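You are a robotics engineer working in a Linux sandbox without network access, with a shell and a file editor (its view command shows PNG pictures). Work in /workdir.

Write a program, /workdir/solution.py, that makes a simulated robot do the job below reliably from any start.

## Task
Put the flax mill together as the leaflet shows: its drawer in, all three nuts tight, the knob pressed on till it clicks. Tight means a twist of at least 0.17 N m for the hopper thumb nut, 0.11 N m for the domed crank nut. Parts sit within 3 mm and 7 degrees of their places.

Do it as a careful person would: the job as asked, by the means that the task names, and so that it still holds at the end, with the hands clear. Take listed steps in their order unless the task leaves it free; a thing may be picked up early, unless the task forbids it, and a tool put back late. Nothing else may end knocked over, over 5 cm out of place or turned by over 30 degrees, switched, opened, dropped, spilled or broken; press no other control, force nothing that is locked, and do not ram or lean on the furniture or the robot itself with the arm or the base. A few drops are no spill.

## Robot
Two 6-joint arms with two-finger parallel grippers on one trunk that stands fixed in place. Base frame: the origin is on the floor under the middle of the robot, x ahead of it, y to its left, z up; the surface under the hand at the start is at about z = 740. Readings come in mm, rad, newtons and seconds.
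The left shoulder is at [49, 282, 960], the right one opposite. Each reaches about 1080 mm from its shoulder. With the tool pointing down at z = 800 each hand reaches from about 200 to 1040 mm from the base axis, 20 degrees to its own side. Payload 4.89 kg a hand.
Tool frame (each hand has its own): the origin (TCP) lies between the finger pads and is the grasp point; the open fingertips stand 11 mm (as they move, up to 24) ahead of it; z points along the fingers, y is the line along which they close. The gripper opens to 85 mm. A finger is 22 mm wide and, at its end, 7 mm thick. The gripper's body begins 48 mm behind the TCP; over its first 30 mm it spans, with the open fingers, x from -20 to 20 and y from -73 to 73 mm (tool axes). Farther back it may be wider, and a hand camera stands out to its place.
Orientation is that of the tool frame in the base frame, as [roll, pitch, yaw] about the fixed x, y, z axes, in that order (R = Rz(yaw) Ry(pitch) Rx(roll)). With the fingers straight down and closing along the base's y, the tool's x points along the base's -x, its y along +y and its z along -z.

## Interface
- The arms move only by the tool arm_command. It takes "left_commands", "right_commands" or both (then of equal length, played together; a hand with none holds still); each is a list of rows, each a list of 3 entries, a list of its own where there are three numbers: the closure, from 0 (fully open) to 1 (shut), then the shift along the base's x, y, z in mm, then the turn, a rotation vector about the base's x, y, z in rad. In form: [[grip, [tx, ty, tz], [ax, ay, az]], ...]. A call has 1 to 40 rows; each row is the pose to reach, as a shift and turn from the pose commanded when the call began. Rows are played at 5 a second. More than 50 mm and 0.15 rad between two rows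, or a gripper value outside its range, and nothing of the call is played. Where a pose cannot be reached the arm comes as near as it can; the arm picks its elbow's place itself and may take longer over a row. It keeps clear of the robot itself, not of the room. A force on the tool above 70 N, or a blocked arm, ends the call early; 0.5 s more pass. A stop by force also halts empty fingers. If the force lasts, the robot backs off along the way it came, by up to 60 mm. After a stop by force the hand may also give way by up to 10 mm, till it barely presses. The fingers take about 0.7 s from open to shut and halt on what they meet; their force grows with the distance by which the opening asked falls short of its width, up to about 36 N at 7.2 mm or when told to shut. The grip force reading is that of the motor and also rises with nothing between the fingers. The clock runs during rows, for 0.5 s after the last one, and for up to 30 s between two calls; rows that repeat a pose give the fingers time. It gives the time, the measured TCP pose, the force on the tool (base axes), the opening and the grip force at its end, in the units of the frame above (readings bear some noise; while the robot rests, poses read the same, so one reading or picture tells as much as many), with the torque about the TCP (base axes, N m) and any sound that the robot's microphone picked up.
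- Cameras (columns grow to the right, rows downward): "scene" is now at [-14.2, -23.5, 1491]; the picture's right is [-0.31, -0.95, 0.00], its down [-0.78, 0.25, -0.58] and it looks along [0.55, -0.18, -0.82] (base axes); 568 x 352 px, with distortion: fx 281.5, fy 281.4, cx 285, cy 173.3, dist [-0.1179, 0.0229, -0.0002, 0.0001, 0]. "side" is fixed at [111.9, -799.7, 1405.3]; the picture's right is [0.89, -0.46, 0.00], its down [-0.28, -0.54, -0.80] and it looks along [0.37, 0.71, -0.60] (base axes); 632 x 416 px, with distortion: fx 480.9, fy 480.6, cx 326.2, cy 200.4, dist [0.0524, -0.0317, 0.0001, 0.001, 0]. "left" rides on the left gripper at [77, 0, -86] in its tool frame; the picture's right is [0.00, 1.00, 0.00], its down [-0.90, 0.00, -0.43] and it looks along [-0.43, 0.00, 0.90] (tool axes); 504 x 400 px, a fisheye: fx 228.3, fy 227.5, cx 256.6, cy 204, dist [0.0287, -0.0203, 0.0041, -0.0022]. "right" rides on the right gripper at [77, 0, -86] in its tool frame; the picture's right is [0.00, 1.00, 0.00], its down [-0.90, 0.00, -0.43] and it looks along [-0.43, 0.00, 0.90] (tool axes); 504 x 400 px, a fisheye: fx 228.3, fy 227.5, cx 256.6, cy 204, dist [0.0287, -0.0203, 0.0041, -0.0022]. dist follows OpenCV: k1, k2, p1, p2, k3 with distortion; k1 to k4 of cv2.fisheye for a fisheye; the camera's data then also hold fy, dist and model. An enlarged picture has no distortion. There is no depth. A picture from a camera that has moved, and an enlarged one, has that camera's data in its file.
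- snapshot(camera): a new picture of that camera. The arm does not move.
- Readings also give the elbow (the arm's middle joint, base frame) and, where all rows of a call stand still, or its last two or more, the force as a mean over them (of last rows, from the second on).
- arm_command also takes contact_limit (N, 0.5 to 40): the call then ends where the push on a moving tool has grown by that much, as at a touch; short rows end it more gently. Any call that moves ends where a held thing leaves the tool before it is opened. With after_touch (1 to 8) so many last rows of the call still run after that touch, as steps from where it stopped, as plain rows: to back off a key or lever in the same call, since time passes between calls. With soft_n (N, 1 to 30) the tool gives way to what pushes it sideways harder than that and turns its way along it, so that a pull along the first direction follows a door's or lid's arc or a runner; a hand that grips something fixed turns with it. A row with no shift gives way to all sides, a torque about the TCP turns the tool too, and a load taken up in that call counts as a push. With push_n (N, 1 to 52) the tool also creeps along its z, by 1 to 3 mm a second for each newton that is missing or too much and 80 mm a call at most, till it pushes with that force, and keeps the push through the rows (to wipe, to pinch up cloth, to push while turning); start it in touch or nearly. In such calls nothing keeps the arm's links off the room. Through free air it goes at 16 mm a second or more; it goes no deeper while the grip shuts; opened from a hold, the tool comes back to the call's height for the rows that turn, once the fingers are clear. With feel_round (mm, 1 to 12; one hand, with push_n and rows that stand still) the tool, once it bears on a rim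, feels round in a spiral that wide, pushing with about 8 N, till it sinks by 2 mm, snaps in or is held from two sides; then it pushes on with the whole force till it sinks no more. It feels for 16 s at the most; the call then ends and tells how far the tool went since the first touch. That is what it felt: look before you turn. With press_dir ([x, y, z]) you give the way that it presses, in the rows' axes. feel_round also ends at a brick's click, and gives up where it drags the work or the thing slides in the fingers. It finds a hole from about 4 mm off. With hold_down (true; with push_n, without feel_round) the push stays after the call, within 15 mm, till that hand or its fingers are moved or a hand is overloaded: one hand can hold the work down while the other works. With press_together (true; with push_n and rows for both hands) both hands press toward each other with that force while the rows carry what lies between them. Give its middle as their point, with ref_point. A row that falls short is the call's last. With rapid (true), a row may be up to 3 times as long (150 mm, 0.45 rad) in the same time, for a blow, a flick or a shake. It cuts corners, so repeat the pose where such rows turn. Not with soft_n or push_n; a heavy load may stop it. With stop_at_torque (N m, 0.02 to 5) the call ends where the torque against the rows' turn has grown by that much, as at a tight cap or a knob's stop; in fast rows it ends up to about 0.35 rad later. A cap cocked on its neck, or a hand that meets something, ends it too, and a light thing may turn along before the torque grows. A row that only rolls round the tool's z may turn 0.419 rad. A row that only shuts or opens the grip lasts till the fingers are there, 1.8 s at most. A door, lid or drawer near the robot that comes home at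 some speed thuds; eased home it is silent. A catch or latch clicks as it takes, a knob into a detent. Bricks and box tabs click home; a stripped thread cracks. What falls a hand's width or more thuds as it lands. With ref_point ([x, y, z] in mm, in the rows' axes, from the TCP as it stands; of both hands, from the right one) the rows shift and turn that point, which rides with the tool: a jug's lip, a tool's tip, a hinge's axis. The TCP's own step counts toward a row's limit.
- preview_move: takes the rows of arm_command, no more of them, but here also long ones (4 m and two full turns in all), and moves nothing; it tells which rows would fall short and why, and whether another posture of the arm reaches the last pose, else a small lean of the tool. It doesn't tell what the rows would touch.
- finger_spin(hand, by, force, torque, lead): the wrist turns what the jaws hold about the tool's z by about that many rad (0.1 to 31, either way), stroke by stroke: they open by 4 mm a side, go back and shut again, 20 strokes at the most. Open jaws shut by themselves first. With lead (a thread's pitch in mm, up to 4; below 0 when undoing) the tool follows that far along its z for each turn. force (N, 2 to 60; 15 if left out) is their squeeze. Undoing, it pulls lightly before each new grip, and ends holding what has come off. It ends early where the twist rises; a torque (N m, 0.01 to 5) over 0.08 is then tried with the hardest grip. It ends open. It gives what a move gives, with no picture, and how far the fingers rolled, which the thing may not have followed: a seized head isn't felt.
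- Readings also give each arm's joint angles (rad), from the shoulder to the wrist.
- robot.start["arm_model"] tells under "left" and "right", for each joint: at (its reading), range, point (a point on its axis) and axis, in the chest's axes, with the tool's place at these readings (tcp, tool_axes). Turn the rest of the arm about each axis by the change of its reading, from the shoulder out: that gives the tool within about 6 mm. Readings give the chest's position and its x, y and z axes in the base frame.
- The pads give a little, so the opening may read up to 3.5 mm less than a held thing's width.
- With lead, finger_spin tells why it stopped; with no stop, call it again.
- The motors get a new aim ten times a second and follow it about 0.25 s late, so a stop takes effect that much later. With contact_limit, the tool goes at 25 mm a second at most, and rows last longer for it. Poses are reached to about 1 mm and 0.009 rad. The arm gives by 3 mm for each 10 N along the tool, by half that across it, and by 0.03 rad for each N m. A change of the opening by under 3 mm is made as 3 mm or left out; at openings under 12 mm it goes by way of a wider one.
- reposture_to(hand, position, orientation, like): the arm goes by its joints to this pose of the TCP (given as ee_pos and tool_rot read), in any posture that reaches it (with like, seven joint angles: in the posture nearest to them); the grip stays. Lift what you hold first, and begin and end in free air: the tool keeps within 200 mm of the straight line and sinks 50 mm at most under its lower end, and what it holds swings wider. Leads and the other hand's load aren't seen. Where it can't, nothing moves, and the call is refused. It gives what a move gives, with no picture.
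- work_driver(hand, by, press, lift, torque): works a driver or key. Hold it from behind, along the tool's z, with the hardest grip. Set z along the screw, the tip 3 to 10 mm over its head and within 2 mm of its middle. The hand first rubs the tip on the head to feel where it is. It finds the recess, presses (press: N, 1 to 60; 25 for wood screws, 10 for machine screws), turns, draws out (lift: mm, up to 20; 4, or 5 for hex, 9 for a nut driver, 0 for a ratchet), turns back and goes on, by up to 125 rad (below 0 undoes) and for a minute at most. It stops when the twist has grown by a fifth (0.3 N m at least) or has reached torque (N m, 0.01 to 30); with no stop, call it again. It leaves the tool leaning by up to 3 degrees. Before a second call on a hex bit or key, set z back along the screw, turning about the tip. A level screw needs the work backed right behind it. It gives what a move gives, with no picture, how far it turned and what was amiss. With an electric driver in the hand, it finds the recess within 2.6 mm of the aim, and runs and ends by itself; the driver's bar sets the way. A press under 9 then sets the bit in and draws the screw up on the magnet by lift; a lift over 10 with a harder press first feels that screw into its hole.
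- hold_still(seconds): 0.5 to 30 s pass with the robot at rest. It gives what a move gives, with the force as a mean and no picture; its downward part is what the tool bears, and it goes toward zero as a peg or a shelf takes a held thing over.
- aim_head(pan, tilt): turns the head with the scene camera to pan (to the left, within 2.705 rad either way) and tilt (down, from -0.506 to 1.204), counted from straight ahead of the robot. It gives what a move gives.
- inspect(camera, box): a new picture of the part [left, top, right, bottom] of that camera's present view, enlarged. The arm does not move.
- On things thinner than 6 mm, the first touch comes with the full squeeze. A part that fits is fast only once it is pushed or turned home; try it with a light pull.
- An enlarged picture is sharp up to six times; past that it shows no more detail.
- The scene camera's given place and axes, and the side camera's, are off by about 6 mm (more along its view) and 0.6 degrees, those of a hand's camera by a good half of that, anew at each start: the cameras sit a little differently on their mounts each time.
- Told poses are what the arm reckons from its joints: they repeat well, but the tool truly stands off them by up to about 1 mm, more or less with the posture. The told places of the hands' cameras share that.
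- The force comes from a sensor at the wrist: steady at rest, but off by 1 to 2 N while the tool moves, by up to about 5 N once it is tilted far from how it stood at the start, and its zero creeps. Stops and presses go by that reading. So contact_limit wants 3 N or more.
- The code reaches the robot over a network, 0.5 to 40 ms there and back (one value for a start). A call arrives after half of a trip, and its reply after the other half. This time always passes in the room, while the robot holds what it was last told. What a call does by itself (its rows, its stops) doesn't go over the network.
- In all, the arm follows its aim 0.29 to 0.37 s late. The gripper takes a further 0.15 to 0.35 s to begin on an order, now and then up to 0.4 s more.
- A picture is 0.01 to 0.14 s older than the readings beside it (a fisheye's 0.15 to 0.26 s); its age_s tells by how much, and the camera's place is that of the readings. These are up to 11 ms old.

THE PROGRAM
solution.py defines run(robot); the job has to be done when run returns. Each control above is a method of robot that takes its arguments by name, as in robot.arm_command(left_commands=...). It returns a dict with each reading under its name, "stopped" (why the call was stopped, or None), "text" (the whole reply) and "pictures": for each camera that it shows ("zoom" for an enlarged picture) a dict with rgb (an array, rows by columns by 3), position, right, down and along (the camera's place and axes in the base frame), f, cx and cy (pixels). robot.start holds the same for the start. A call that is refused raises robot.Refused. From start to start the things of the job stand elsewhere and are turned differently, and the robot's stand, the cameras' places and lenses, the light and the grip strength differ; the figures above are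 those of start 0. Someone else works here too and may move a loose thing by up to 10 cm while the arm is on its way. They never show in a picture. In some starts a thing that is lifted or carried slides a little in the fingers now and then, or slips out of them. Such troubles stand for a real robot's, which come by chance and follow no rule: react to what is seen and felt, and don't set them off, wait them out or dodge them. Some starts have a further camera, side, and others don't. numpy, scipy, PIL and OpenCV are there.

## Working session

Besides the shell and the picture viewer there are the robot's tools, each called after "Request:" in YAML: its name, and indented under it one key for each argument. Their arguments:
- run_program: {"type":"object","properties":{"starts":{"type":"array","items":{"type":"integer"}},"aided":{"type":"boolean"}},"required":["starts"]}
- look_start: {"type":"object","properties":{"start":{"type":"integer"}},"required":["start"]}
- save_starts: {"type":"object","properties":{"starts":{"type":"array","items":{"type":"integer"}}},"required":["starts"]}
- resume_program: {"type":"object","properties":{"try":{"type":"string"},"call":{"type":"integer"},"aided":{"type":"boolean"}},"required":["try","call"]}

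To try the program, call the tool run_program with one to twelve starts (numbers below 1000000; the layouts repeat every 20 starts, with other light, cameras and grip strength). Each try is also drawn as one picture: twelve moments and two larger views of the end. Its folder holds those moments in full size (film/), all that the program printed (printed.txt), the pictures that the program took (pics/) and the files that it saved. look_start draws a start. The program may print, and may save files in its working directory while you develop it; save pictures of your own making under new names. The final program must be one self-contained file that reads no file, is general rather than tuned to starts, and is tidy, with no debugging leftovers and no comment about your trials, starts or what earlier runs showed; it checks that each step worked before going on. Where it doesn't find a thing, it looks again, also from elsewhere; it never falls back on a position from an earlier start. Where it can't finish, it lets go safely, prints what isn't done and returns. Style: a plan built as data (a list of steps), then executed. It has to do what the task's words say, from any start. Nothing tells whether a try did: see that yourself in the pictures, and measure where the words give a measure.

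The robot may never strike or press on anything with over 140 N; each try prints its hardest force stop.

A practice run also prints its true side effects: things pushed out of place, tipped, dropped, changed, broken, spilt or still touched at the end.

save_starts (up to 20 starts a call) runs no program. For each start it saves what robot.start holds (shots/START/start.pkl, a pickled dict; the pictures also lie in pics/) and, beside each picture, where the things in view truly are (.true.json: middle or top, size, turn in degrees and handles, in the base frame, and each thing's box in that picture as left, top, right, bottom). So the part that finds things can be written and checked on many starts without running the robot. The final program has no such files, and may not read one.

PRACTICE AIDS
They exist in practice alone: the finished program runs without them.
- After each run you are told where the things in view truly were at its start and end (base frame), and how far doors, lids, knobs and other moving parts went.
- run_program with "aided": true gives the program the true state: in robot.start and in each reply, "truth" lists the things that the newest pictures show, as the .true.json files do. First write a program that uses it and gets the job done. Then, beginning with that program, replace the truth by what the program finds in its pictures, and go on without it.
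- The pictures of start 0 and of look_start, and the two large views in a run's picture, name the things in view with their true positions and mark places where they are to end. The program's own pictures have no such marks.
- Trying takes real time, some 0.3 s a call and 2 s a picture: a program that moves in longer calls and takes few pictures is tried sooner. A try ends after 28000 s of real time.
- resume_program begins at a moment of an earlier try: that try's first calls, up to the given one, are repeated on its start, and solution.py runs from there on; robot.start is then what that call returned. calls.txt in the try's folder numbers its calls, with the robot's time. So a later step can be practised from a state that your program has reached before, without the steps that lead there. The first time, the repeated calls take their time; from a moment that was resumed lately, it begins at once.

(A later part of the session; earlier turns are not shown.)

```bash
cd /workdir && cat src/e_bench.py
```

```text
# ---------------------------------------------------------------- finding, fetching and carrying

FOUND, SEEN = 0.2, 0.25
FINE = (0.8, 0.5, 0.4, 0.3)


def opening_for(width):
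    return max(width + 14, 26)


def resting(shape, hold, width):
    """The tool pose that sets a held shape on the table at the origin, as upright as the hand can."""
    x, _, z = hold[:3, 2] if abs(hold[1, 2]) < 0.9 else -hold[:3, 1]
    for pitch in np.linspace(np.clip(np.arctan2(x, -z), -1.15, 1.15), 0, 14):
        tool = DOWN @ turn(y=pitch)
        tool = shift(*-apply(tool @ hold, shape.middle)[:2], TABLE - lowest([(shape, tool @ hold)])) @ tool
        tips, wrist = (lowest([body]) - TABLE for body in gripper(tool, width))
        if tips > -1.5 and wrist > 6:
            break
    return shift(z=max(0, 1 - tips)) @ tool


def pinches(thing):
    """The ways to close level fingers on a thing as it lies: merit, tool pose and the width there."""
    pitches = np.r_[0, np.outer([0.25, 0.5, 0.65, 0.8, 0.95, 1.1], [1, -1]).ravel()]
    for point, width, lines in PINCHES[thing.kind]:
        level = [line for line in lines @ thing.frame[:3, :3].T if abs(line[2]) < 0.25]
        for (x, y, _), pitch, depth, aside in product(level, pitches, (6, 2), (0, -7, 7)):
            tool = pose(apply(thing.frame, point), np.arctan2(-x, y)) @ DOWN @ turn(y=pitch)
            tool = tool @ shift(aside, 0, depth - fingertip(width))
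            tips, wrist = (lowest([body]) - TABLE for body in gripper(tool, width))
            if tips > 1.2 and wrist > 6:
                hold = inv(tool) @ thing.frame
                rest = resting(thing.shape, hold, width)
                left_over = tilt_of(rest @ hold) + 0.02 * (lowest([(thing.shape, rest @ hold)]) - TABLE)
                leaning = pitch ** 2 + tilt_of(rest @ DOWN) ** 2
                yield 0.2 * depth - 0.15 * abs(aside) - 2 * leaning - 20 * left_over, tool, width


class Bench:
    """The two hands and what is known of the things on the table."""

    TILES = [(u, v, u + 140, v + 140) for u in (126, 246) for v in (0, 120)]

    def __init__(self, robot):
        self.hands = [Hand(robot, 'left'), Hand(robot, 'right')]
        self.things = {kind: Thing(kind) for kind in SHAPES}
        self.things['second thumb nut'] = Thing('thumb nut')
        self.leaflet, self.body = self.things['leaflet'], self.things['body']
        self.body.fitted = True
        self.survey, self.missed = None, []

    def bodies(self, *but):
        """The (shape, pose) pairs of the things that stand in a known place."""
        but = [*but, *(hand.load for hand in self.hands)]
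        return [(t.shape, t.frame) for t in self.things.values() if t.frame is not None and t not in but]

    def leaflet_bodies(self):
        return self.bodies(*self.loose(), *self.fitted())

    def loose(self):
        held = [hand.load for hand in self.hands]
        return [t for t in self.things.values() if not t.fitted and t is not self.leaflet and t not in held]

    def fitted(self):
        return [t for t in self.things.values() if t.fitted]

    def mill(self):
        """The shape of the body with all that is on it so far, in the body's frame."""
        fitted = self.fitted()
        if len(fitted) == 1:
            return self.body.shape
        return joined([(t.shape, inv(self.body.frame) @ t.frame) for t in fitted])

    def mill_is_at(self, frame):
        change = frame @ inv(self.body.frame)
        for thing in self.fitted():
            thing.frame = change @ thing.frame

    def other(self, hand):
        return self.hands[hand is self.hands[0]]

    def hand_for(self, *places):
        return min(self.hands, key=lambda hand: max(hand.strain(p) for p in places))

    # ---- moving

    def over_loose(self):
        """A height that clears the loose parts wherever they are."""
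        return TABLE + 18 + max([25] + [t.shape.high[2] for t in self.loose()])

    def over_all(self):
        return max([self.over_loose()] + [t.top + 15 for t in self.fitted() if t.frame is not None])

    def above(self, hand, tool):
        return hand.lifted(tool, self.over_all())

    def route(self, hand, goal):
        """The corners of a way up, across and down to a goal. A load stays low while the way is free."""
        def across(start, end, height):
            ends = hand.lifted(start, height), hand.lifted(end, height)
            lack = max(0, height - min(lowest(hand.bodies(tool)) for tool in hand.way(*ends)))
            return [shift(z=lack) @ tool for tool in (ends[0], *hand.way(*ends))]

        def is_free(tool, obstacles, margin):
            return clearance(hand.bodies(tool), obstacles, margin) >= margin

        corners = [hand.aim]
        if hand.load:
            way = across(hand.aim, shift(z=TABLE - goal[2, 3]) @ goal, self.over_loose())
            free = list(takewhile(lambda tool: is_free(tool, self.bodies(*self.loose()), 25), way))
            corners += free[:1] + free[-1:]
        if apart(corners[-1], goal) > 1 or norm(rotation_between(corners[-1], goal)) > 0.02:
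            for extra in range(0, 241, 30):
                way = [shift(z=extra) @ tool for tool in across(corners[-1], goal, self.over_all())]
                if all(is_free(tool, self.leaflet_bodies(), 10) for tool in way[1:-1]):
                    break
            corners += [way[0], way[-1]]
        return [b for a, b in zip(corners, corners[1:]) if min(norm(b - a), norm(b - goal)) > 0.5] + [goal]

    def travel(self, hand, goal, opening=None, rest=2):
        hand.move(*self.route(hand, goal), opening=opening, rest=rest)

    def first_reached(self, hand, tools):
        """The first of a few tool poses that the arm can get to, or None."""
        return next((tool for tool in islice(tools, 6) if hand.reaches(*self.route(hand, tool))), None)

    def park(self, hand):
        place = pose([400, 500 * hand.sign, TABLE + 350]) @ DOWN
        if apart(hand.tool, place) > 20:
            self.travel(hand, place, rest=0)

    def use(self, hand):
        self.park(self.other(hand))
        return hand

    # ---- surveying

    def overlook(self, x=520, y=240):
        """A view of the table by each hand."""
        for hand in sorted(self.hands, key=lambda hand: hand.sign * hand.tool[1, 3]):
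            station = pose([x, y * hand.sign, TABLE + 450]) @ DOWN
            lifted = shift(z=(station - hand.aim)[2, 3] * 0.6) @ hand.aim
            hand.move(lifted, station, opening=None if hand.load else 85, rest=2)
        views = [hand.pictures(self.TILES) for hand in self.hands]
        for view in views:
            chart = Chart(view, view.eye[:2] - [120, 220], view.eye[:2] + [220, 220], TABLE, 4)
            view.camera.cast = view.camera.cast + np.median(chart.hues[chart.known], 0)
        return views

    def find_mill(self, views):
        self.survey = Survey(views)
        score, frame = match(views, self.leaflet.shape, shift(700, 0, TABLE), 250, 0.45, finest=2.5)
        self.leaflet.frame = frame if score > 0.15 else None
        taken = self.leaflet_bodies()
        if self.body.frame is None:
            spots = self.survey.spots(self.body.shape, taken, 2)
            score, frame = best_of([self.survey.test(self.body, spot, taken) for spot in spots])
            self.body.frame = frame if score > FOUND else None
        else:
            score, frame = match(views, self.mill(), self.body.frame, 12, 0.1, taken=taken, finest=1.0)
            if score < SEEN:
                score, frame = match(views, self.mill(), self.body.frame, 120, 1.5, taken=taken, finest=1.0)
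            if score > FOUND:
                self.mill_is_at(frame)
        return score > FOUND

    def find_among(self, things, spots):
        """Shares some spots out among things. A spot where a close look missed a thing counts for less."""
        def merit(thing, score, frame):
            place = apply(frame, thing.shape.middle)
            return score * 0.6 ** sum(kind == thing.kind and norm(place - p) < 20 for kind, p in self.missed)

        tried = [[self.survey.test(thing, spot, self.bodies()) for spot in spots] for thing in things]
        merits = np.array([[merit(thing, *found) for found in row] for thing, row in zip(things, tried)])
        for k, j in zip(*linear_sum_assignment(merits.reshape(len(things), len(spots)), maximize=True)):
            things[k].frame = tried[k][j][1] if tried[k][j][0] > FOUND else None

    def find_parts(self):
        """Finds the loose parts that are not where they were known to be, the large ones first."""
        for thing in self.loose():
            if thing.frame is not None:
                views, others = self.survey.nearest(thing.middle), self.bodies(thing)
                if match(views, thing.shape, thing.frame, 4, 0.05, others)[0] < SEEN:
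                    thing.frame = None
        missing = [t for t in self.loose() if t.frame is None]
        for thing in missing:
            if thing.kind not in BRASS:
                most = 2 if thing.shape.radius > 40 else 12
                self.find_among([thing], self.survey.spots(thing.shape, self.bodies(), most))
        brass = [t for t in missing if t.kind in BRASS]
        if brass:
            self.find_among(brass, self.survey.spots(SHAPES['bush'], self.bodies(), len(brass) + 2))
        return [t for t in missing if t.frame is None]

    def look_round(self, views=None):
        """Looks where everything is; from further places, and for fallen parts, if something is missing."""
        views = views or self.overlook() + self.overlook(660, 150)
        for station in ((420, 430), (720, 430), None):
            missing = self.find_parts() if self.find_mill(views) else [self.body]
            if not missing or not station:
                return
            for thing in missing:
                thing.fallen = not thing.fitted
            views = views + self.overlook(*station)

    def miss(self, thing):
        """Forgets the place of a thing that a close look does not show there."""
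        self.missed.append((thing.kind, thing.middle))
        thing.frame, thing.fallen = None, True
        return Trouble(f'the {thing.kind} is not where it was')

    def set_up_camera(self, hand):
        """Calibrates a hand's camera on the body; gives how much like the slot each long side looks."""
        self.use(hand)
        frame, views = self.body.frame, []
        sides = [frame @ pose([0, 0, 135], yaw) @ shift(-60) @ DOWN for yaw in (-pi / 2, pi / 2)]
        sides = [s if hand.can_turn_to(s) else turn_about(s, -0.3 * np.sign(hand.wrist(s))) for s in sides]
        sides.sort(key=lambda tool: abs(hand.wrist(tool)))
        high = [pose(frame[:3, 3] + [20, y * hand.sign, 330]) @ DOWN for y in (110, -70)]
        for tool in high + sides:
            self.travel(hand, self.cleared(hand, self.workable(hand, tool)), opening=85)
            views.append(hand.look(apply(frame, [0, 0, 70]), 115))
        frame = calibrate(views, self.body.shape, frame)
        if min(scan([view], self.body.shape, [frame], 0, 0.7)[0] for view in views) < 0.3:
            hand.camera.mount = np.eye(4)
            raise Trouble('the body does not look the same from all sides')
        self.body.frame = frame
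        return np.array([match(views[2:], SLOT, frame @ turn(z=yaw), 0.5, 0, [(self.body.shape, frame)], finest=0.7)[0]
                         for yaw in (0, pi)])

    def workable(self, hand, tool):
        """A pose drawn toward the middle of the table till the arm can stand there."""
        while hand.strain(wrist_point(tool)) > hand.REACH:
            tool = shift(*10 * unit([600, 0] - tool[:2, 3])) @ tool
        return tool

    def cleared(self, hand, tool):
        """A pose raised till the hand is well clear of everything."""
        while clearance(hand.bodies(tool) + gripper(tool, 85), self.bodies()) < 10:
            tool = shift(z=15) @ tool
        return tool

    # ---- looking closely

    def vantage(self, hand, thing, eyes=()):
        """A pose with a good view of a thing, from another side than the eyes had."""
        def merit(tool):
            ray = (tool @ LENS)[:3, 3] - thing.middle
            seen = visible(apply(thing.frame, thing.shape.points[::7]), thing.middle + ray, self.bodies(thing))
            news = sum(min(norm(unit(ray) - unit(eye - thing.middle)), 0.6) for eye in eyes)
            return 10 * seen.mean() + 8 * news - norm(ray) / 50 - 0.3 * abs(hand.wrist(tool) - hand.wrist(hand.tool))

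        tools = [self.workable(hand, pose(thing.middle, k * pi / 6) @ DOWN) for k in range(12)]
        tools = [self.cleared(hand, hand.lifted(t, self.over_loose() + 25)) for t in tools if hand.can_turn_to(t)]
        ahead = [t for t in tools if apply(inv(t), thing.middle)[0] > -40] or tools
        return max(ahead, key=merit)

    def examine(self, thing):
        """Looks at a loose thing from two sides, to tell just where and which way up it lies."""
        hand = self.use(min(self.hands, key=lambda hand: norm(thing.middle[:2] - hand.base)))
        size, others, views, found = norm(thing.shape.high - thing.shape.low) / 2, self.bodies(thing), [], []
        reach = 16 + 0.6 * size * thing.fallen
        for _ in range(2):
            self.travel(hand, self.vantage(hand, thing, [view.eye for view in views]), 85)
            views.append(hand.look(thing.middle, size + reach))
        for shape, laid in thing.postures:
            score, frame = match(views, shape, shift(*(thing.middle - shape.middle)[:2], TABLE), reach, pi, others)
            frame = refine(views, shape, frame, (2, 2, 0, 0, 0, 0.1 * bool(shape.period)), FINE, others)
            found.append((score, frame @ laid))
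        score, frame = best_of(found)
        if score < SEEN:
            raise self.miss(thing)
        thing.frame = frame
        thing.fallen = not thing.upright
        return found

    def sight(self, hand, thing, reach):
        """Measures where an upright thing stands, and makes sure that it is what it was taken for."""
        shape, others = thing.shape, self.bodies(thing)
        view = hand.look(thing.middle, max(shape.radius, shape.high[2] * 0.35) + reach + 4)
        swing = pi if shape.radius < 40 and reach > 5 else max(0.02 * reach, 6 / shape.radius * (shape.radius < 40))
        score, frame = match([view], shape, thing.frame, reach, swing, others)
        if thing.kind in BRASS:
            def merit(other):
                fit = match([view], other.shape, frame, 5, 0, others)[0]
                return fit * len(view.edges(other.shape, frame, others)[0]) ** 0.25

            truly = max([thing] + [t for t in self.loose() if t.kind in BRASS and t.kind != thing.kind], key=merit)
            if truly is not thing and match([view], truly.shape, frame, 5, 0, others)[0] > SEEN:
                thing.frame, truly.frame = truly.frame, frame
                thing.fallen, truly.fallen = truly.fallen, False
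                return False
        if score < SEEN:
            raise self.miss(thing)
        thing.frame = refine([view], shape, frame, (2, 2, 0, 0, 0, 0.1 * bool(shape.period)), FINE, others)
        return True

    def sight_mill(self, hand):
        """Measures where the mill stands; gives the view."""
        mill, frame = self.mill(), self.body.frame
        others = self.bodies(*self.fitted())
        view = hand.look(apply(frame, [0, 0, 0.4 * mill.high[2] + 50]), 95)
        score, frame = match([view], mill, frame, 8, 0.05, others, finest=0.6)
        if score < FOUND:
            raise Trouble('the mill is not where it was')
        self.mill_is_at(refine([view], mill, frame, (2, 2, 0, 0, 0, 0.03), (1.2, 0.8, 0.6), others))
        return view

    def look_at_load(self, hand):
        shape = hand.load.shape
        return hand.look(hand.load.middle, max(shape.radius, shape.high[2] * 0.4) + 12, with_load=False)

    def note_hold(self, hand, view, frame):
        hand.load.frame, hand.hold, hand.pictured = frame, inv(hand.tool) @ frame, inv(view.frame) @ frame

    def sight_load(self, hand):
        """Measures how the load sits in the fingers now; it may have slid or swung between the pads."""
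        shape, view = hand.load.shape, self.look_at_load(hand)
        before, step = view.frame @ hand.pictured, max(0.3, shape.radius / 120)
        pads = hand.tool @ shift(z=fingertip(hand.opening) - 5)
        frame = refine([view], shape, before, (0.3, 0.4, 0.3, 0.002, 0.01, 0.003), FINE, pivot=pads)
        score = scan([view], shape, [frame], 0, step)[0]
        if score < 0.8 * hand.pictured_score:
            slides = [pads @ shift(z=z) @ turn(y=a) @ inv(pads) @ before
                      for z in range(-2, 13) for a in np.arange(-0.5, 0.51, 0.0625)]
            slid = scan([view], shape, slides, max(1.2, shape.radius / 8), 2 * step)[1]
            slid = refine([view], shape, slid, (1, 0.7, 2, 0.002, 0.1, 0.01), (1.5, 1) + FINE, pivot=pads)
            slid_score = scan([view], shape, [slid], 0, step)[0]
            if slid_score > 1.25 * score:
                frame, score = slid, slid_score
        if score < 0.5 * hand.pictured_score:
            raise Trouble(f'the {hand.load.kind} sits askew in the fingers')
        self.note_hold(hand, view, frame)
        return norm((frame - before)[:3, 3]), 100 * score

    # ---- taking and leaving

    def grasp_for(self, hand, thing, merit=lambda hold: 0, grip=None):
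        """The tool pose and the opening with which an upright thing is best taken from above, or None.

        Merit rates the thing's pose in the tool frame for what is to be done with it."""
        grip, others = grip or GRIPS[thing.kind], self.bodies(thing)
        top = apply(thing.frame, [[*grip.at, thing.shape.high[2]]])
        options = []
        for tool in grip.tools():
            hold, tool = inv(tool), thing.frame @ tool
            if hand.can_work_at(tool):
                for opening in (opening_for(grip.width), grip.width + 8)[thing is self.body:]:
                    gap = clearance(gripper(tool, opening), others, 8)
                    if gap > 5:
                        break
                if gap > 1.5:
                    in_view = visible(top, (tool @ LENS)[:3, 3], others)[0]
                    effort = abs(hand.wrist(tool) - hand.wrist(hand.tool)) + abs(hand.wrist(tool))
                    options.append((gap + 0.3 * opening + 5 * in_view - 0.5 * effort + merit(hold), tool, opening))
        options = sorted((option for option in options if np.isfinite(option[0])), key=lambda option: -option[0])
        best = self.first_reached(hand, (option[1] for option in options))
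        return next(((tool, opening) for _, tool, opening in options if tool is best), None)

    def pick(self, hand, thing, merit):
        """Takes an upright thing from above, after two looks; tells whether it could be taken so."""
        for reach in (16, 5):
            grasp = self.grasp_for(hand, thing, merit)
            if not grasp:
                self.move_aside(thing)
                return False
            tool, opening = grasp
            hover = shift(z=thing.top + 8 - tool[2, 3] + fingertip(opening)) @ tool
            far = self.cleared(hand, self.workable(hand, self.above(hand, hover) @ shift(-20)))
            self.travel(hand, far if reach > 5 else hover, opening)
            if not self.sight(hand, thing, reach):
                return False
        if not thing.shape.period:
            thing.frame = pose(thing.frame[:3, 3], yaw_of(hand.tool))
        grip = GRIPS[thing.kind]
        self.grab(hand, thing, min((thing.frame @ t for t in grip.tools()), key=lambda t: norm((t - tool)[:3, :3])))
        view = self.look_at_load(hand)
        frame = match([view], thing.shape, thing.frame, 3, 0.3 if thing.shape.radius < 20 else 0.04)[1]
        frame = refine([view], thing.shape, frame, (2, 2, 0, 0, 0, 0.05 * bool(thing.shape.period)), FINE)
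        self.note_hold(hand, view, frame)
        hand.pictured_score = scan([view], thing.shape, [frame], 0, max(0.3, thing.shape.radius / 120))[0]
        return True

    def grab(self, hand, thing, tool, width=None, slack=3.5):
        """Comes straight down to a tool pose and shuts the fingers on a thing."""
        width = width or GRIPS[thing.kind].width
        over = shift(z=max(0, hand.aim[2, 3] - tool[2, 3] - 4)) @ tool
        if hand.move(over, tool, contact_limit=5) and hand.tool[2, 3] > tool[2, 3] + 2.5:
            thing.fallen = not thing.fitted
            raise Trouble(f'the fingers met something on the way down to the {thing.kind}')
        hand.open(0)
        if not -slack < hand.opening - width < slack:
            hand.open(opening_for(max(width, hand.opening)))
            thing.fallen = not thing.fitted
            raise Trouble(f'the fingers did not close on the {thing.kind}')
        hand.load, hand.load_width, hand.hold = thing, hand.opening, inv(hand.tool) @ thing.frame

    def release(self, hand, spare=10):
        hand.open(max(hand.opening + spare, 20))

    def keep_clear(self):
        """The (shape, pose) pairs of the room that loose things must stay out of."""
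        return []

    def move_aside(self, thing):
        """Takes a thing however it can be had, and puts it down in the open, as upright as can be.

        A fallen thing that turns out to stand upright is left where it is."""
        was_fallen = thing.fallen
        self.examine(thing)
        if was_fallen and not thing.fallen:
            return
        ways = sorted(pinches(thing), key=lambda way: -way[0])
        hands = sorted(self.hands, key=lambda hand: norm(thing.middle[:2] - hand.base))
        for margin, hand in product((5, 1.5), hands):
            widths = {id(tool): width for _, tool, width in ways}
            roomy = (tool for merit, tool, width in ways if (margin < 5 or merit > ways[0][0] - 4)
                     and hand.can_work_at(tool) and self.has_room(thing, tool, opening_for(width), margin))
            tool = self.first_reached(self.use(hand), roomy)
            if tool is not None:
                self.travel(hand, shift(z=thing.top + 30 - tool[2, 3]) @ tool, opening_for(widths[id(tool)]))
                self.grab(hand, thing, tool, widths[id(tool)], 12 if thing.kind == 'ring' else 5)
                return self.put_down(hand)
        raise Trouble(f'there is no room for the fingers at the {thing.kind}')

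    def has_room(self, thing, tool, opening, margin):
        hand = gripper(tool, opening)
        return (clearance(hand, self.bodies(thing), margin) >= margin
                and clearance(hand, [(thing.shape, thing.frame)], 1) >= 1)

    def free_spots(self, hand):
        """Tool poses that set the load on the bare table, the nearest first, where it can be had again."""
        thing, rest = hand.load, resting(hand.load.shape, hand.hold, hand.opening)
        r = thing.shape.radius + 25 + (0 if tilt_of(rest @ hand.hold) < 0.1 else 25)
        halo = Shape(Lathe('', [(r, 0), (r, 40), (max(r, 55), 41), (max(r, 70), 140)]))
        places = np.array([(x, y, TABLE) for x in range(280, 760, 20) for y in range(-500, 501, 20)], float)
        places = places[self.survey.from_edge(places) > r + 30]
        obstacles = self.bodies() + self.keep_clear()
        for place in sorted(places, key=lambda p: norm(p[:2] - thing.middle[:2])):
            taker = self.hand_for(place, self.body.middle)
            handy = max(taker.strain(place), hand.strain(place)) < hand.REACH - 150
            if handy and clearance([(halo, shift(*place))], obstacles, 3) > 2:
                tools = [pose([*place[:2], 0], k * pi / 4) @ rest for k in range(8)]
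                for tool in sorted(tools, key=lambda tool: abs(abs(hand.wrist(tool)) - pi / 2)
                                   + 0.2 * abs(hand.wrist(tool) - hand.wrist(hand.tool))):
                    if hand.can_work_at(tool) and clearance(gripper(tool, hand.opening + 14), self.bodies()) > 10:
                        yield tool
                        break

    def put_down(self, hand):
        tool = self.first_reached(hand, self.free_spots(hand))
        if tool is None:
            raise Trouble(f'there is no room to put the {hand.load.kind} down')
        self.travel(hand, shift(z=16) @ tool, rest=0)
        hand.move(shift(z=-10) @ tool, contact_limit=4)
        thing = hand.load
        self.release(hand, 14)
        thing.frame = shift(z=TABLE + 0.3 - lowest([(thing.shape, thing.frame)])) @ thing.frame
        hand.move(self.above(hand, hand.aim))
```

```bash
cd /workdir && cat src/f_job.py
```

```text
# ---------------------------------------------------------------- the assembly

@dataclass(frozen=True)
class Seat:
    """Where a part goes: its place in the body's frame, the part that takes it, and how far
    above that place it may first touch."""
    place: tuple
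    host: str
    lead: float


class Job(Bench):

    def get_bearings(self):
        """Finds the body, calibrates both cameras on it, tells its front from its back, finds the rest."""
        self.body.frame = None
        views = self.overlook() + self.overlook(660, 150)
        if not self.find_mill(views):
            raise Trouble('the body is not to be seen')
        front, back = sum(self.set_up_camera(hand) for hand in self.hands)
        if abs(front - back) < 0.1:
            raise Trouble('the slot is not to be seen')
        self.body.frame = self.body.frame @ turn(z=pi * (back > front))
        self.look_round(views)

    def fetch(self, thing, goal, merit=lambda hand, hold: 0):
        """Picks a thing up with a hand that also reaches the goal; gives that hand."""
        for _ in range(5):
            if thing.frame is None:
                raise Trouble(f'the {thing.kind} is not to be seen')
            hand = self.hand_for(thing.middle, goal)
            if max(hand.strain(thing.middle), hand.strain(goal)) > hand.REACH:
                self.move_aside(thing, self.body.middle)
            elif self.pick(hand, thing, lambda hold: merit(hand, hold)):
                return hand
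        raise Trouble(f'the {thing.kind} could not be picked up')

    def keep_clear(self):
        """The room that loose things must stay out of: the drawer's way in, and the body's way back."""
        if self.things['drawer'].fitted:
            return []
        frames = [self.body.frame @ shift(y=y) for y in np.linspace(0, self.setback(), 3)]
        return [(LANE, frames[-1])] + [(self.body.shape, frame) for frame in frames if self.setback()]

    def move_aside(self, thing, near):
        hand = self.hand_for(thing.middle)
        if self.pick(hand, thing):
            self.put_down(hand, near, self.keep_clear())

    # ---- the drawer

    def setback(self):
        """How far the body has to go backward for the drawer to come in past the leaflet."""
        leaflet = [(self.leaflet.shape, self.leaflet.frame)] if self.leaflet.frame is not None else []
        for back in range(0, 181, 5):
            frame = self.body.frame @ shift(y=back)
            if clearance([(LANE, frame)], leaflet) > (12 if back else 5) and apply(frame, [0, -133, 0])[0] > 240:
                return back
        raise Trouble('there is no room for the drawer in front of the body')

    def make_room(self):
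        drawer = self.things['drawer']
        for _ in range(12):
            room = self.keep_clear()
            in_the_way = [t for t in self.loose() if t.frame is not None
                          and clearance([(t.shape, t.frame)], room[t is drawer:]) < 6]
            if in_the_way:
                thing = max(in_the_way, key=lambda t: t.top)
                self.move_aside(thing, thing.middle)
            elif self.setback():
                self.draw_body_back()
            else:
                return
        raise Trouble('the way to the slot stays blocked')

    def draw_body_back(self):
        """Takes the body by the wall of its pocket and slides it backward."""
        hand = self.use(self.hand_for(self.body.middle))
        grasp = self.grasp_for(hand, self.body)
        offside = inv(self.body.frame) @ grasp[0]
        self.travel(hand, self.above(hand, grasp[0]), grasp[1])
        self.sight_mill(hand)
        goal = self.body.frame @ shift(y=self.setback()) @ offside
        hand.move(shift(z=18) @ self.body.frame @ offside)
        self.grab(hand, self.body, self.body.frame @ offside)
        hand.move(goal, contact_limit=25)
        self.release(hand, 8)
        hand.move(self.above(hand, hand.aim), rest=2)
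        self.sight_mill(hand)

    def slide_in(self, name):
        drawer, mouth = self.things[name], shift(y=-52 - 92, z=12.8)
        self.make_room()

        def merit(hand, hold):
            tool = self.body.frame @ shift(y=-4) @ mouth @ inv(hold)
            fits = hand.can_turn_to(tool) and clearance(hand.bodies(tool, 70), self.bodies(drawer)) > 4
            return 6 * (hold[0, 1] < 0) if fits else -np.inf

        hand = self.fetch(drawer, (self.body.frame @ mouth)[:3, 3], merit)
        self.inspect_host(hand, self.body, self.body.frame @ shift(y=-4) @ mouth)
        for x, z in ((0, 0), (0, 1.2), (0, -1), (1.2, 0), (-1.2, 0), (0, 2.4)):
            def tool(y):
                return self.body.frame @ shift(x, y, z) @ mouth @ inv(hand.hold)

            if not x and not z:
                hand.move(shift(z=95) @ tool(-5))
                hand.move(shift(z=45) @ tool(-5))
                if hand.move(tool(-7), contact_limit=5, rest=2):
                    raise Trouble('something lies in front of the slot')
            self.sight_load(hand)
            hand.move(tool(-3), tool(56), contact_limit=6)
            if (inv(self.body.frame @ mouth) @ drawer.frame)[1, 3] > 45:
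                break
            hand.move(tool(-7), rest=2)
        else:
            raise Trouble('the drawer does not go into the slot')
        self.release(hand, 14)
        drawer.fitted = True
        drawer.frame = self.body.frame @ shift(y=(inv(self.body.frame) @ drawer.frame)[1, 3], z=12)

    def push_home(self, name):
        drawer, hand = self.things[name], self.use(self.hand_for(self.things[name].middle))
        if not apart(hand.tool, drawer.frame) < 30:
            hand = self.use(self.hand_for(drawer.middle))

        def tools(y):
            return [self.body.frame @ pose([0, y - 28 - 11, 24 + fingertip(0)], yaw) @ DOWN for yaw in (-pi / 2, pi / 2)]

        start = (inv(self.body.frame) @ drawer.frame)[1, 3] - 7
        k = max((0, 1), key=lambda k: 9 * hand.can_turn_to(tools(start)[k])
                + clearance(hand.bodies(tools(start)[k], 0), self.bodies(), 5) + k / 2)
        self.travel(hand, self.above(hand, tools(start)[k]), rest=0)
        hand.open(0)
        hand.move(shift(z=25) @ tools(start)[k])
        if hand.move(tools(start)[k], contact_limit=5):
            raise Trouble('something lies in front of the drawer')
        hand.move(tools(-52 + 3)[k], contact_limit=5)
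        drawer.frame = self.body.frame @ shift(y=min((inv(self.body.frame) @ hand.tool)[1, 3] + 39, -52), z=12)
        hand.move(shift(*-5 * self.body.frame[:3, 1]) @ hand.aim, self.above(hand, tools(-80)[k]), rest=2)
        hand.open(60)
        view = self.sight_mill(hand)
        home = self.body.frame @ shift(y=-52, z=12)
        drawer.frame = match([view], drawer.shape, drawer.frame, 6, 0, self.bodies(drawer))[1]
        if (inv(home) @ drawer.frame)[1, 3] < -1.8:
            raise Trouble('the drawer is not home yet')
        drawer.frame = home

    # ---- parts that go on from above

    def inspect_host(self, hand, host, seat):
        """Brings the load over its seat, a little to one side, and measures the mill and the host."""
        hover = self.above(hand, seat @ inv(hand.hold))
        rest = self.bodies(host)

        def outlook(offset):
            tool = hover @ shift(*offset)
            if clearance(hand.bodies(tool), self.bodies()) < 8 or not hand.can_turn_to(tool):
                return -1
            eye, own = (tool @ LENS)[:3, 3], hand.bodies(tool)
            points = apply(host.frame, host.shape.edges(apply(inv(host.frame), eye))[0][:, 0])
            seen = visible(points, eye, [(host.shape, host.frame), own[0], own[2], *rest])
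            return seen.sum() * (1 - norm(offset) / 400)

        offsets = [(-35, 0), (-35, 45), (-35, -45), (0, 60), (0, -60), (-80, 0), (30, 0), (0, 0)]
        self.travel(hand, hover @ shift(*max(offsets, key=outlook)))
        view = self.sight_mill(hand)
        rest = self.bodies(host)
        if host is self.body:
            self.mill_is_at(refine([view], host.shape, host.frame, (1, 1, 0, 0, 0, 0.02), FINE, rest))
            return
        view = hand.look(apply(host.frame, [0, 0, host.shape.high[2] - 10]) if host.kind != 'crank' else host.middle,
                         host.shape.radius + 10)
        frame = match([view], host.shape, host.frame, 2, 0.5 if host.kind == 'spindle' else 0.3, rest)[1]
        host.frame = refine([view], host.shape, frame, HOST_PLAY[host.kind], FINE, rest)

    def seats(self, thing, seat):
        """The upright poses in which a part may sit on its seat."""
        host, period = self.things[seat.host], thing.shape.period
        place = apply(self.body.frame, seat.place)
        if thing.kind == 'knob':
            place = apply(host.frame, [CRANK_ARM, 0, 25]) - [0, 0, seat.lead]
        elif host is not self.body:
            place[:2] = apply(host.frame, [0, 0, host.shape.high[2]])[:2]
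        if thing.kind == 'spindle':
            return [pose(place, self.toward_blocker() + k * period) for k in range(4)]
        if thing.kind == 'crank':
            return [pose(place, self.toward_blocker() + wrap(yaw_of(host.frame) - self.toward_blocker(), pi / 2))]
        return [pose(place, yaw_of(self.body.frame) + yaw) for yaw in np.arange(0, 2 * pi - 0.01, period or pi / 12)]

    def put_on(self, name, seat, keep=False):
        thing, host = self.things[name], self.things[seat.host]

        def rating(hand, hold, frame):
            tool = frame @ inv(hold)
            if not hand.can_turn_to(tool):
                return -np.inf
            gap = clearance(hand.bodies(tool, GRIPS[thing.kind].width + 10), self.bodies(thing, host), 6)
            return gap - 0.5 * abs(hand.wrist(tool) - (hand.wrist(hand.tool) if hand.load else 0))

        def merit(hand, hold):
            return max(rating(hand, hold, frame) for frame in self.seats(thing, seat)) if thing.shape.period else 0

        hand = self.fetch(thing, self.seats(thing, seat)[0][:3, 3], merit)
        if keep:
            start = self.stroke(hand, thing, self.seats(thing, seat)[0])[0]
            chosen = min(self.seats(thing, seat), key=lambda f: abs(hand.wrist(f @ inv(hand.hold)) - start + 0.15))
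        else:
            chosen = max(self.seats(thing, seat), key=lambda frame: rating(hand, hand.hold, frame))
        for attempt in range(3):
            self.inspect_host(hand, host, chosen)
            chosen = min(self.seats(thing, seat), key=lambda frame: abs(wrap(yaw_of(frame) - yaw_of(chosen))))
            if self.lower(hand, chosen, seat.lead):
                break
        else:
            raise Trouble(f'the {name} does not go down to its place')
        thing.fitted = True
        if not keep:
            self.release(hand)
            thing.frame = chosen

    def lower(self, hand, goal, lead):
        """Lowers the load onto its seat; tells whether it got all the way down."""
        def tool(z, yaw=0.0):
            return shift(z=z) @ goal @ turn(z=yaw) @ inv(hand.hold)

        def height():
            return (hand.load.frame - goal)[2, 3]

        hand.move(shift(z=max(0, (hand.aim - tool(0))[2, 3] - 2)) @ tool(0), tool(lead + 9), rest=2)
        self.sight_load(hand)
        hand.move(tool(lead + 3), tool(-3), contact_limit=5)
        for yaw in TWISTS.get(hand.load.kind, ()):
            if height() > 2:
                over = height() + 2
                hand.move(shift(z=2) @ hand.aim, tool(over, yaw))
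                hand.move(tool(-3, yaw), contact_limit=5)
        if height() > 2:
            hand.move(hand.aim, rest=2, push_n=6, feel_round=3)
            hand.move(shift(z=-height() - 3) @ hand.aim, contact_limit=5)
        return height() < 2

    # ---- nuts

    def blocker(self):
        """The hand that holds the crank still while the other one turns the domed nut."""
        nut = self.things['domed nut']
        place = self.body.middle if nut.frame is None or nut.fitted else nut.middle
        holder = [hand for hand in self.hands if hand.load is nut]
        return self.other(holder[0] if holder else self.hand_for(place, self.body.middle))

    def toward_blocker(self):
        x, y = self.blocker().base - self.body.frame[:2, 3]
        return np.arctan2(y, x)

    def fork(self):
        """The tool pose at which open fingers stand on both sides of the crank's end."""
        frame = pose(apply(self.body.frame, [0, 0, 146]), yaw_of(self.things['crank'].frame) + pi)
        return frame @ shift(-66) @ DOWN @ turn(y=-0.68) @ shift(z=-23)

    def stroke(self, hand, nut, frame):
        """The wrist angles from which and to which a hand can turn a nut clockwise without touching."""
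        grip = GRIPS[nut.kind]
        tool = shift(*frame[:3, 3]) @ shift(z=-6) @ grip.tools()[0]
        others = self.bodies(nut, self.things['spindle' if nut.kind == 'domed nut' else 'body'])
        if nut.kind == 'domed nut':
            others = self.other(hand).bodies(self.fork(), 36) + self.bodies(*self.fitted())
        wrists = np.arange(-hand.WRIST_RANGE + 0.1, hand.WRIST_RANGE - 0.05, 0.06)
        free = [clearance(hand.bodies(turn_about(tool, w - hand.wrist(tool)), grip.width + 8), others, 4) > 1.5
                for w in wrists]
        bounds = np.flatnonzero(np.diff(np.r_[0, free, 0])).reshape(-1, 2)
        first, last = max(bounds, key=lambda b: b[1] - b[0], default=(0, 0))
        if last - first < 12:
            raise Trouble(f'there is no room to turn the {nut.kind}')
        return wrists[last - 1], wrists[first]

    def tighten(self, name, twist):
        nut = self.things[name]
        hand = next((h for h in self.hands if h.load is nut), None) or self.retake(nut)
        start, end = self.stroke(hand, nut, nut.frame)
        blocker = self.other(hand) if nut.kind == 'domed nut' else None
        if blocker:
            self.travel(blocker, self.fork() @ shift(z=-70), 36, rest=0)
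            if blocker.move(self.fork(), contact_limit=6):
                raise Trouble('the fingers do not get round the crank')
        Screwing(hand, nut, start, end).run(twist)
        if blocker:
            blocker.move(blocker.aim @ shift(z=-70))
            self.park(blocker)

    def retake(self, thing):
        hand = self.use(self.other(self.blocker()) if thing.kind == 'domed nut' else self.hand_for(thing.middle))
        grasp = self.grasp_for(hand, thing)
        offside = inv(thing.frame) @ grasp[0]
        self.travel(hand, self.above(hand, grasp[0]) @ shift(-35), grasp[1])
        self.sight_mill(hand)
        hand.move(self.above(hand, thing.frame @ offside), shift(z=25) @ thing.frame @ offside)
        self.grab(hand, thing, thing.frame @ offside)
        return hand

    # ---- the knob

    def press_on(self, name):
        knob = self.things[name]
        hand = self.use(min(self.hands, key=lambda h: apart(h.tool, knob.frame)))
        tool = pose(apply(knob.frame, [0, 0, 32.6]) + [0, 0, fingertip(0)], rot=hand.tool[:3, :3])
        hand.move(shift(z=14) @ tool)
        hand.open(0)
        hand.move(shift(z=-20) @ tool, contact_limit=3)
        for _ in range(22):
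            hand.rise(-1.5, contact_limit=30)
            if hand.heard or hand.force[2] > 32:
                break
        clicked = hand.heard
        hand.move(self.above(hand, hand.aim))
        if not clicked:
            raise Trouble('the knob did not click')

    def finish(self):
        for hand in self.hands:
            self.park(hand)


TWISTS = {'ring': (0.07, -0.07), 'crank': (0.25, -0.25, 0.5, -0.5)}
HOST_PLAY = {'spindle': (0.3, 0.3, 0, 0.02, 0.02, 0.1), 'bush': (1, 1, 0, 0, 0, 0), 'crank': (0.7, 0.7, 0.3, 0.03, 0.08, 0.1)}


class Screwing:
    """Turns a nut down its thread, stroke by stroke, between two angles of the wrist."""

    PITCH, DEPTH, MOST_TURNS, GIVE = 1.0, 6.0, 10, 0.1

    def __init__(self, hand, nut, start, end):
        self.hand, self.nut, self.start, self.end = hand, nut, start, end
        self.width = GRIPS[nut.kind].width
        self.shut, self.open = closure_for(self.width - 8), closure_for(self.width + 7.5)
        self.turns = 0.0

    def left(self, tool):
        return self.hand.wrist(tool) - self.end

    def roll(self, rows, closure, angle):
        """Adds rows that turn the hand clockwise by an angle; shut fingers follow the thread down."""
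        n = int(abs(angle) / Hand.ROW_ROLL) + 1
        turns = angle / (2 * pi) * (closure != self.open)
        sink = turns * self.PITCH * ((self.nut.frame - rows[-1][1] @ self.hand.hold)[2, 3] < self.DEPTH)
        for _ in range(n):
            rows.append((closure, rows[-1][1] @ shift(z=sink / n) @ turn(z=angle / n)))
        self.turns += turns

    def regrip(self, rows):
        rows.append((self.open, rows[-1][1]))
        self.roll(rows, self.open, self.hand.wrist(rows[-1][1]) - self.start)
        rows.append((self.shut, rows[-1][1]))

    def catch_thread(self):
        """Makes the first stroke about the nut's axis, and then brings the hand onto that axis."""
        hand, axis = self.hand, self.hand.hold[:3, 3]
        hand.move(shift(z=-0.3) @ turn_about(hand.aim, -np.clip(self.left(hand.aim), 0, 2), axis), stop_at_torque=0.12)
        hand.open(self.width + 7.5)
        hand.move(shift(*(apply(hand.aim, axis) - hand.aim[:3, 3])[:2]) @ hand.aim)

    def spin(self):
        """Makes a few quick strokes; tells whether the twist rose."""
        hand = self.hand
        rows = [(self.open, shift(*np.clip(self.GIVE * hand.force[:2], -1, 1)) @ hand.aim)]
        while len(rows) + 2 * (self.start - self.end) / Hand.ROW_ROLL + 4 < Hand.ROWS or len(rows) == 1:
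            self.regrip(rows)
            self.roll(rows, self.shut, self.left(rows[-1][1]))
        return hand.play(rows, stop_at_torque=0.11)

    def pull_tight(self, twist):
        """Goes on in short steps, feeling the twist after each; tells whether the nut is tight."""
        hand, felt = self.hand, [0.0]
        while len(felt) < (30 if max(felt) > 0.1 else 9):
            rows = [(1.0, hand.aim)]
            if len(felt) == 1 or self.left(hand.aim) < 0.1:
                self.regrip(rows)
                del rows[0]
            self.roll(rows, 1.0, 0.05 if felt[-1] > twist - 0.08 else 0.1)
            hand.play(rows)
            felt.append(hand.torque[2])
            if sum(f > twist + 0.04 for f in felt) == 3:
                return True
        return False

    def run(self, twist):
        self.catch_thread()
        while not ((self.spin() or self.turns > self.MOST_TURNS) and self.pull_tight(twist)):
            if self.turns > self.MOST_TURNS + 2:
                raise Trouble(f'the {self.nut.kind} does not get tight')
        self.hand.open(self.width + 9)
        self.nut.frame = shift(z=-self.DEPTH) @ self.nut.frame


@dataclass(frozen=True)
class Step:
    what: str
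    action: object
    details: tuple = ()


PLAN = [
    Step('find the parts', Job.get_bearings),
    Step('slide the drawer into its slot', Job.slide_in, ('drawer',)),
    Step('push the drawer home', Job.push_home, ('drawer',)),
    Step('seat the burr ring', Job.put_on, ('ring', Seat((0, 0, 68), 'body', 12))),
    Step('stand the spindle in the ring', Job.put_on, ('spindle', Seat((0, 0, 68), 'body', 22))),
    Step('put the hopper on', Job.put_on, ('hopper', Seat((0, 0, 80), 'body', 92))),
    Step('start the first thumb nut', Job.put_on, ('thumb nut', Seat((STUDS[0], 0, 92), 'body', 7), True)),
    Step('tighten the first thumb nut', Job.tighten, ('thumb nut', 0.17)),
    Step('start the second thumb nut', Job.put_on, ('second thumb nut', Seat((STUDS[1], 0, 92), 'body', 7), True)),
    Step('tighten the second thumb nut', Job.tighten, ('second thumb nut', 0.17)),
    Step('put the flanged bush in', Job.put_on, ('bush', Seat((0, 0, 121), 'spindle', 51))),
    Step('put the cover on', Job.put_on, ('cover', Seat((0, 0, 132), 'bush', 40))),
    Step('put the spacer collar on', Job.put_on, ('collar', Seat((0, 0, 142), 'spindle', 30))),
    Step('put the crank on', Job.put_on, ('crank', Seat((0, 0, 152.5), 'spindle', 19.5))),
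    Step('start the domed nut', Job.put_on, ('domed nut', Seat((0, 0, 168), 'spindle', 4), True)),
    Step('tighten the domed nut', Job.tighten, ('domed nut', 0.11)),
    Step('set the knob on its pin', Job.put_on, ('knob', Seat((CRANK_ARM, 0, 163), 'crank', 14.5))),
    Step('press the knob till it clicks', Job.press_on, ('knob',)),
    Step('take the hands away', Job.finish),
]
ATTEMPTS = 3


def recover(job, step):
    for hand in job.hands:
        if hand.load.fitted if hand.load else hand.opening > 3 and hand.closure > closure_for(hand.opening - 3):
            job.release(hand)
        hand.move(job.above(hand, hand.aim))
    if step is not PLAN[0]:
        job.look_round()
    for hand in job.hands:
        if hand.load:
            job.put_down(job.use(hand), job.body.middle, job.keep_clear())


def run(robot):
    job = Job(robot)
    for k, step in enumerate(PLAN):
        for attempt in range(ATTEMPTS):
            try:
                if attempt:
                    recover(job, step)
                step.action(job, *step.details)
                print(f'Done: {step.what}.')
                break
            except (Trouble, robot.Refused) as trouble:
                print(f'Trying to {step.what}: {trouble}.')
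        else:
            print('Not done: ' + '; '.join(s.what for s in PLAN[k:]) + '.')
            return
```

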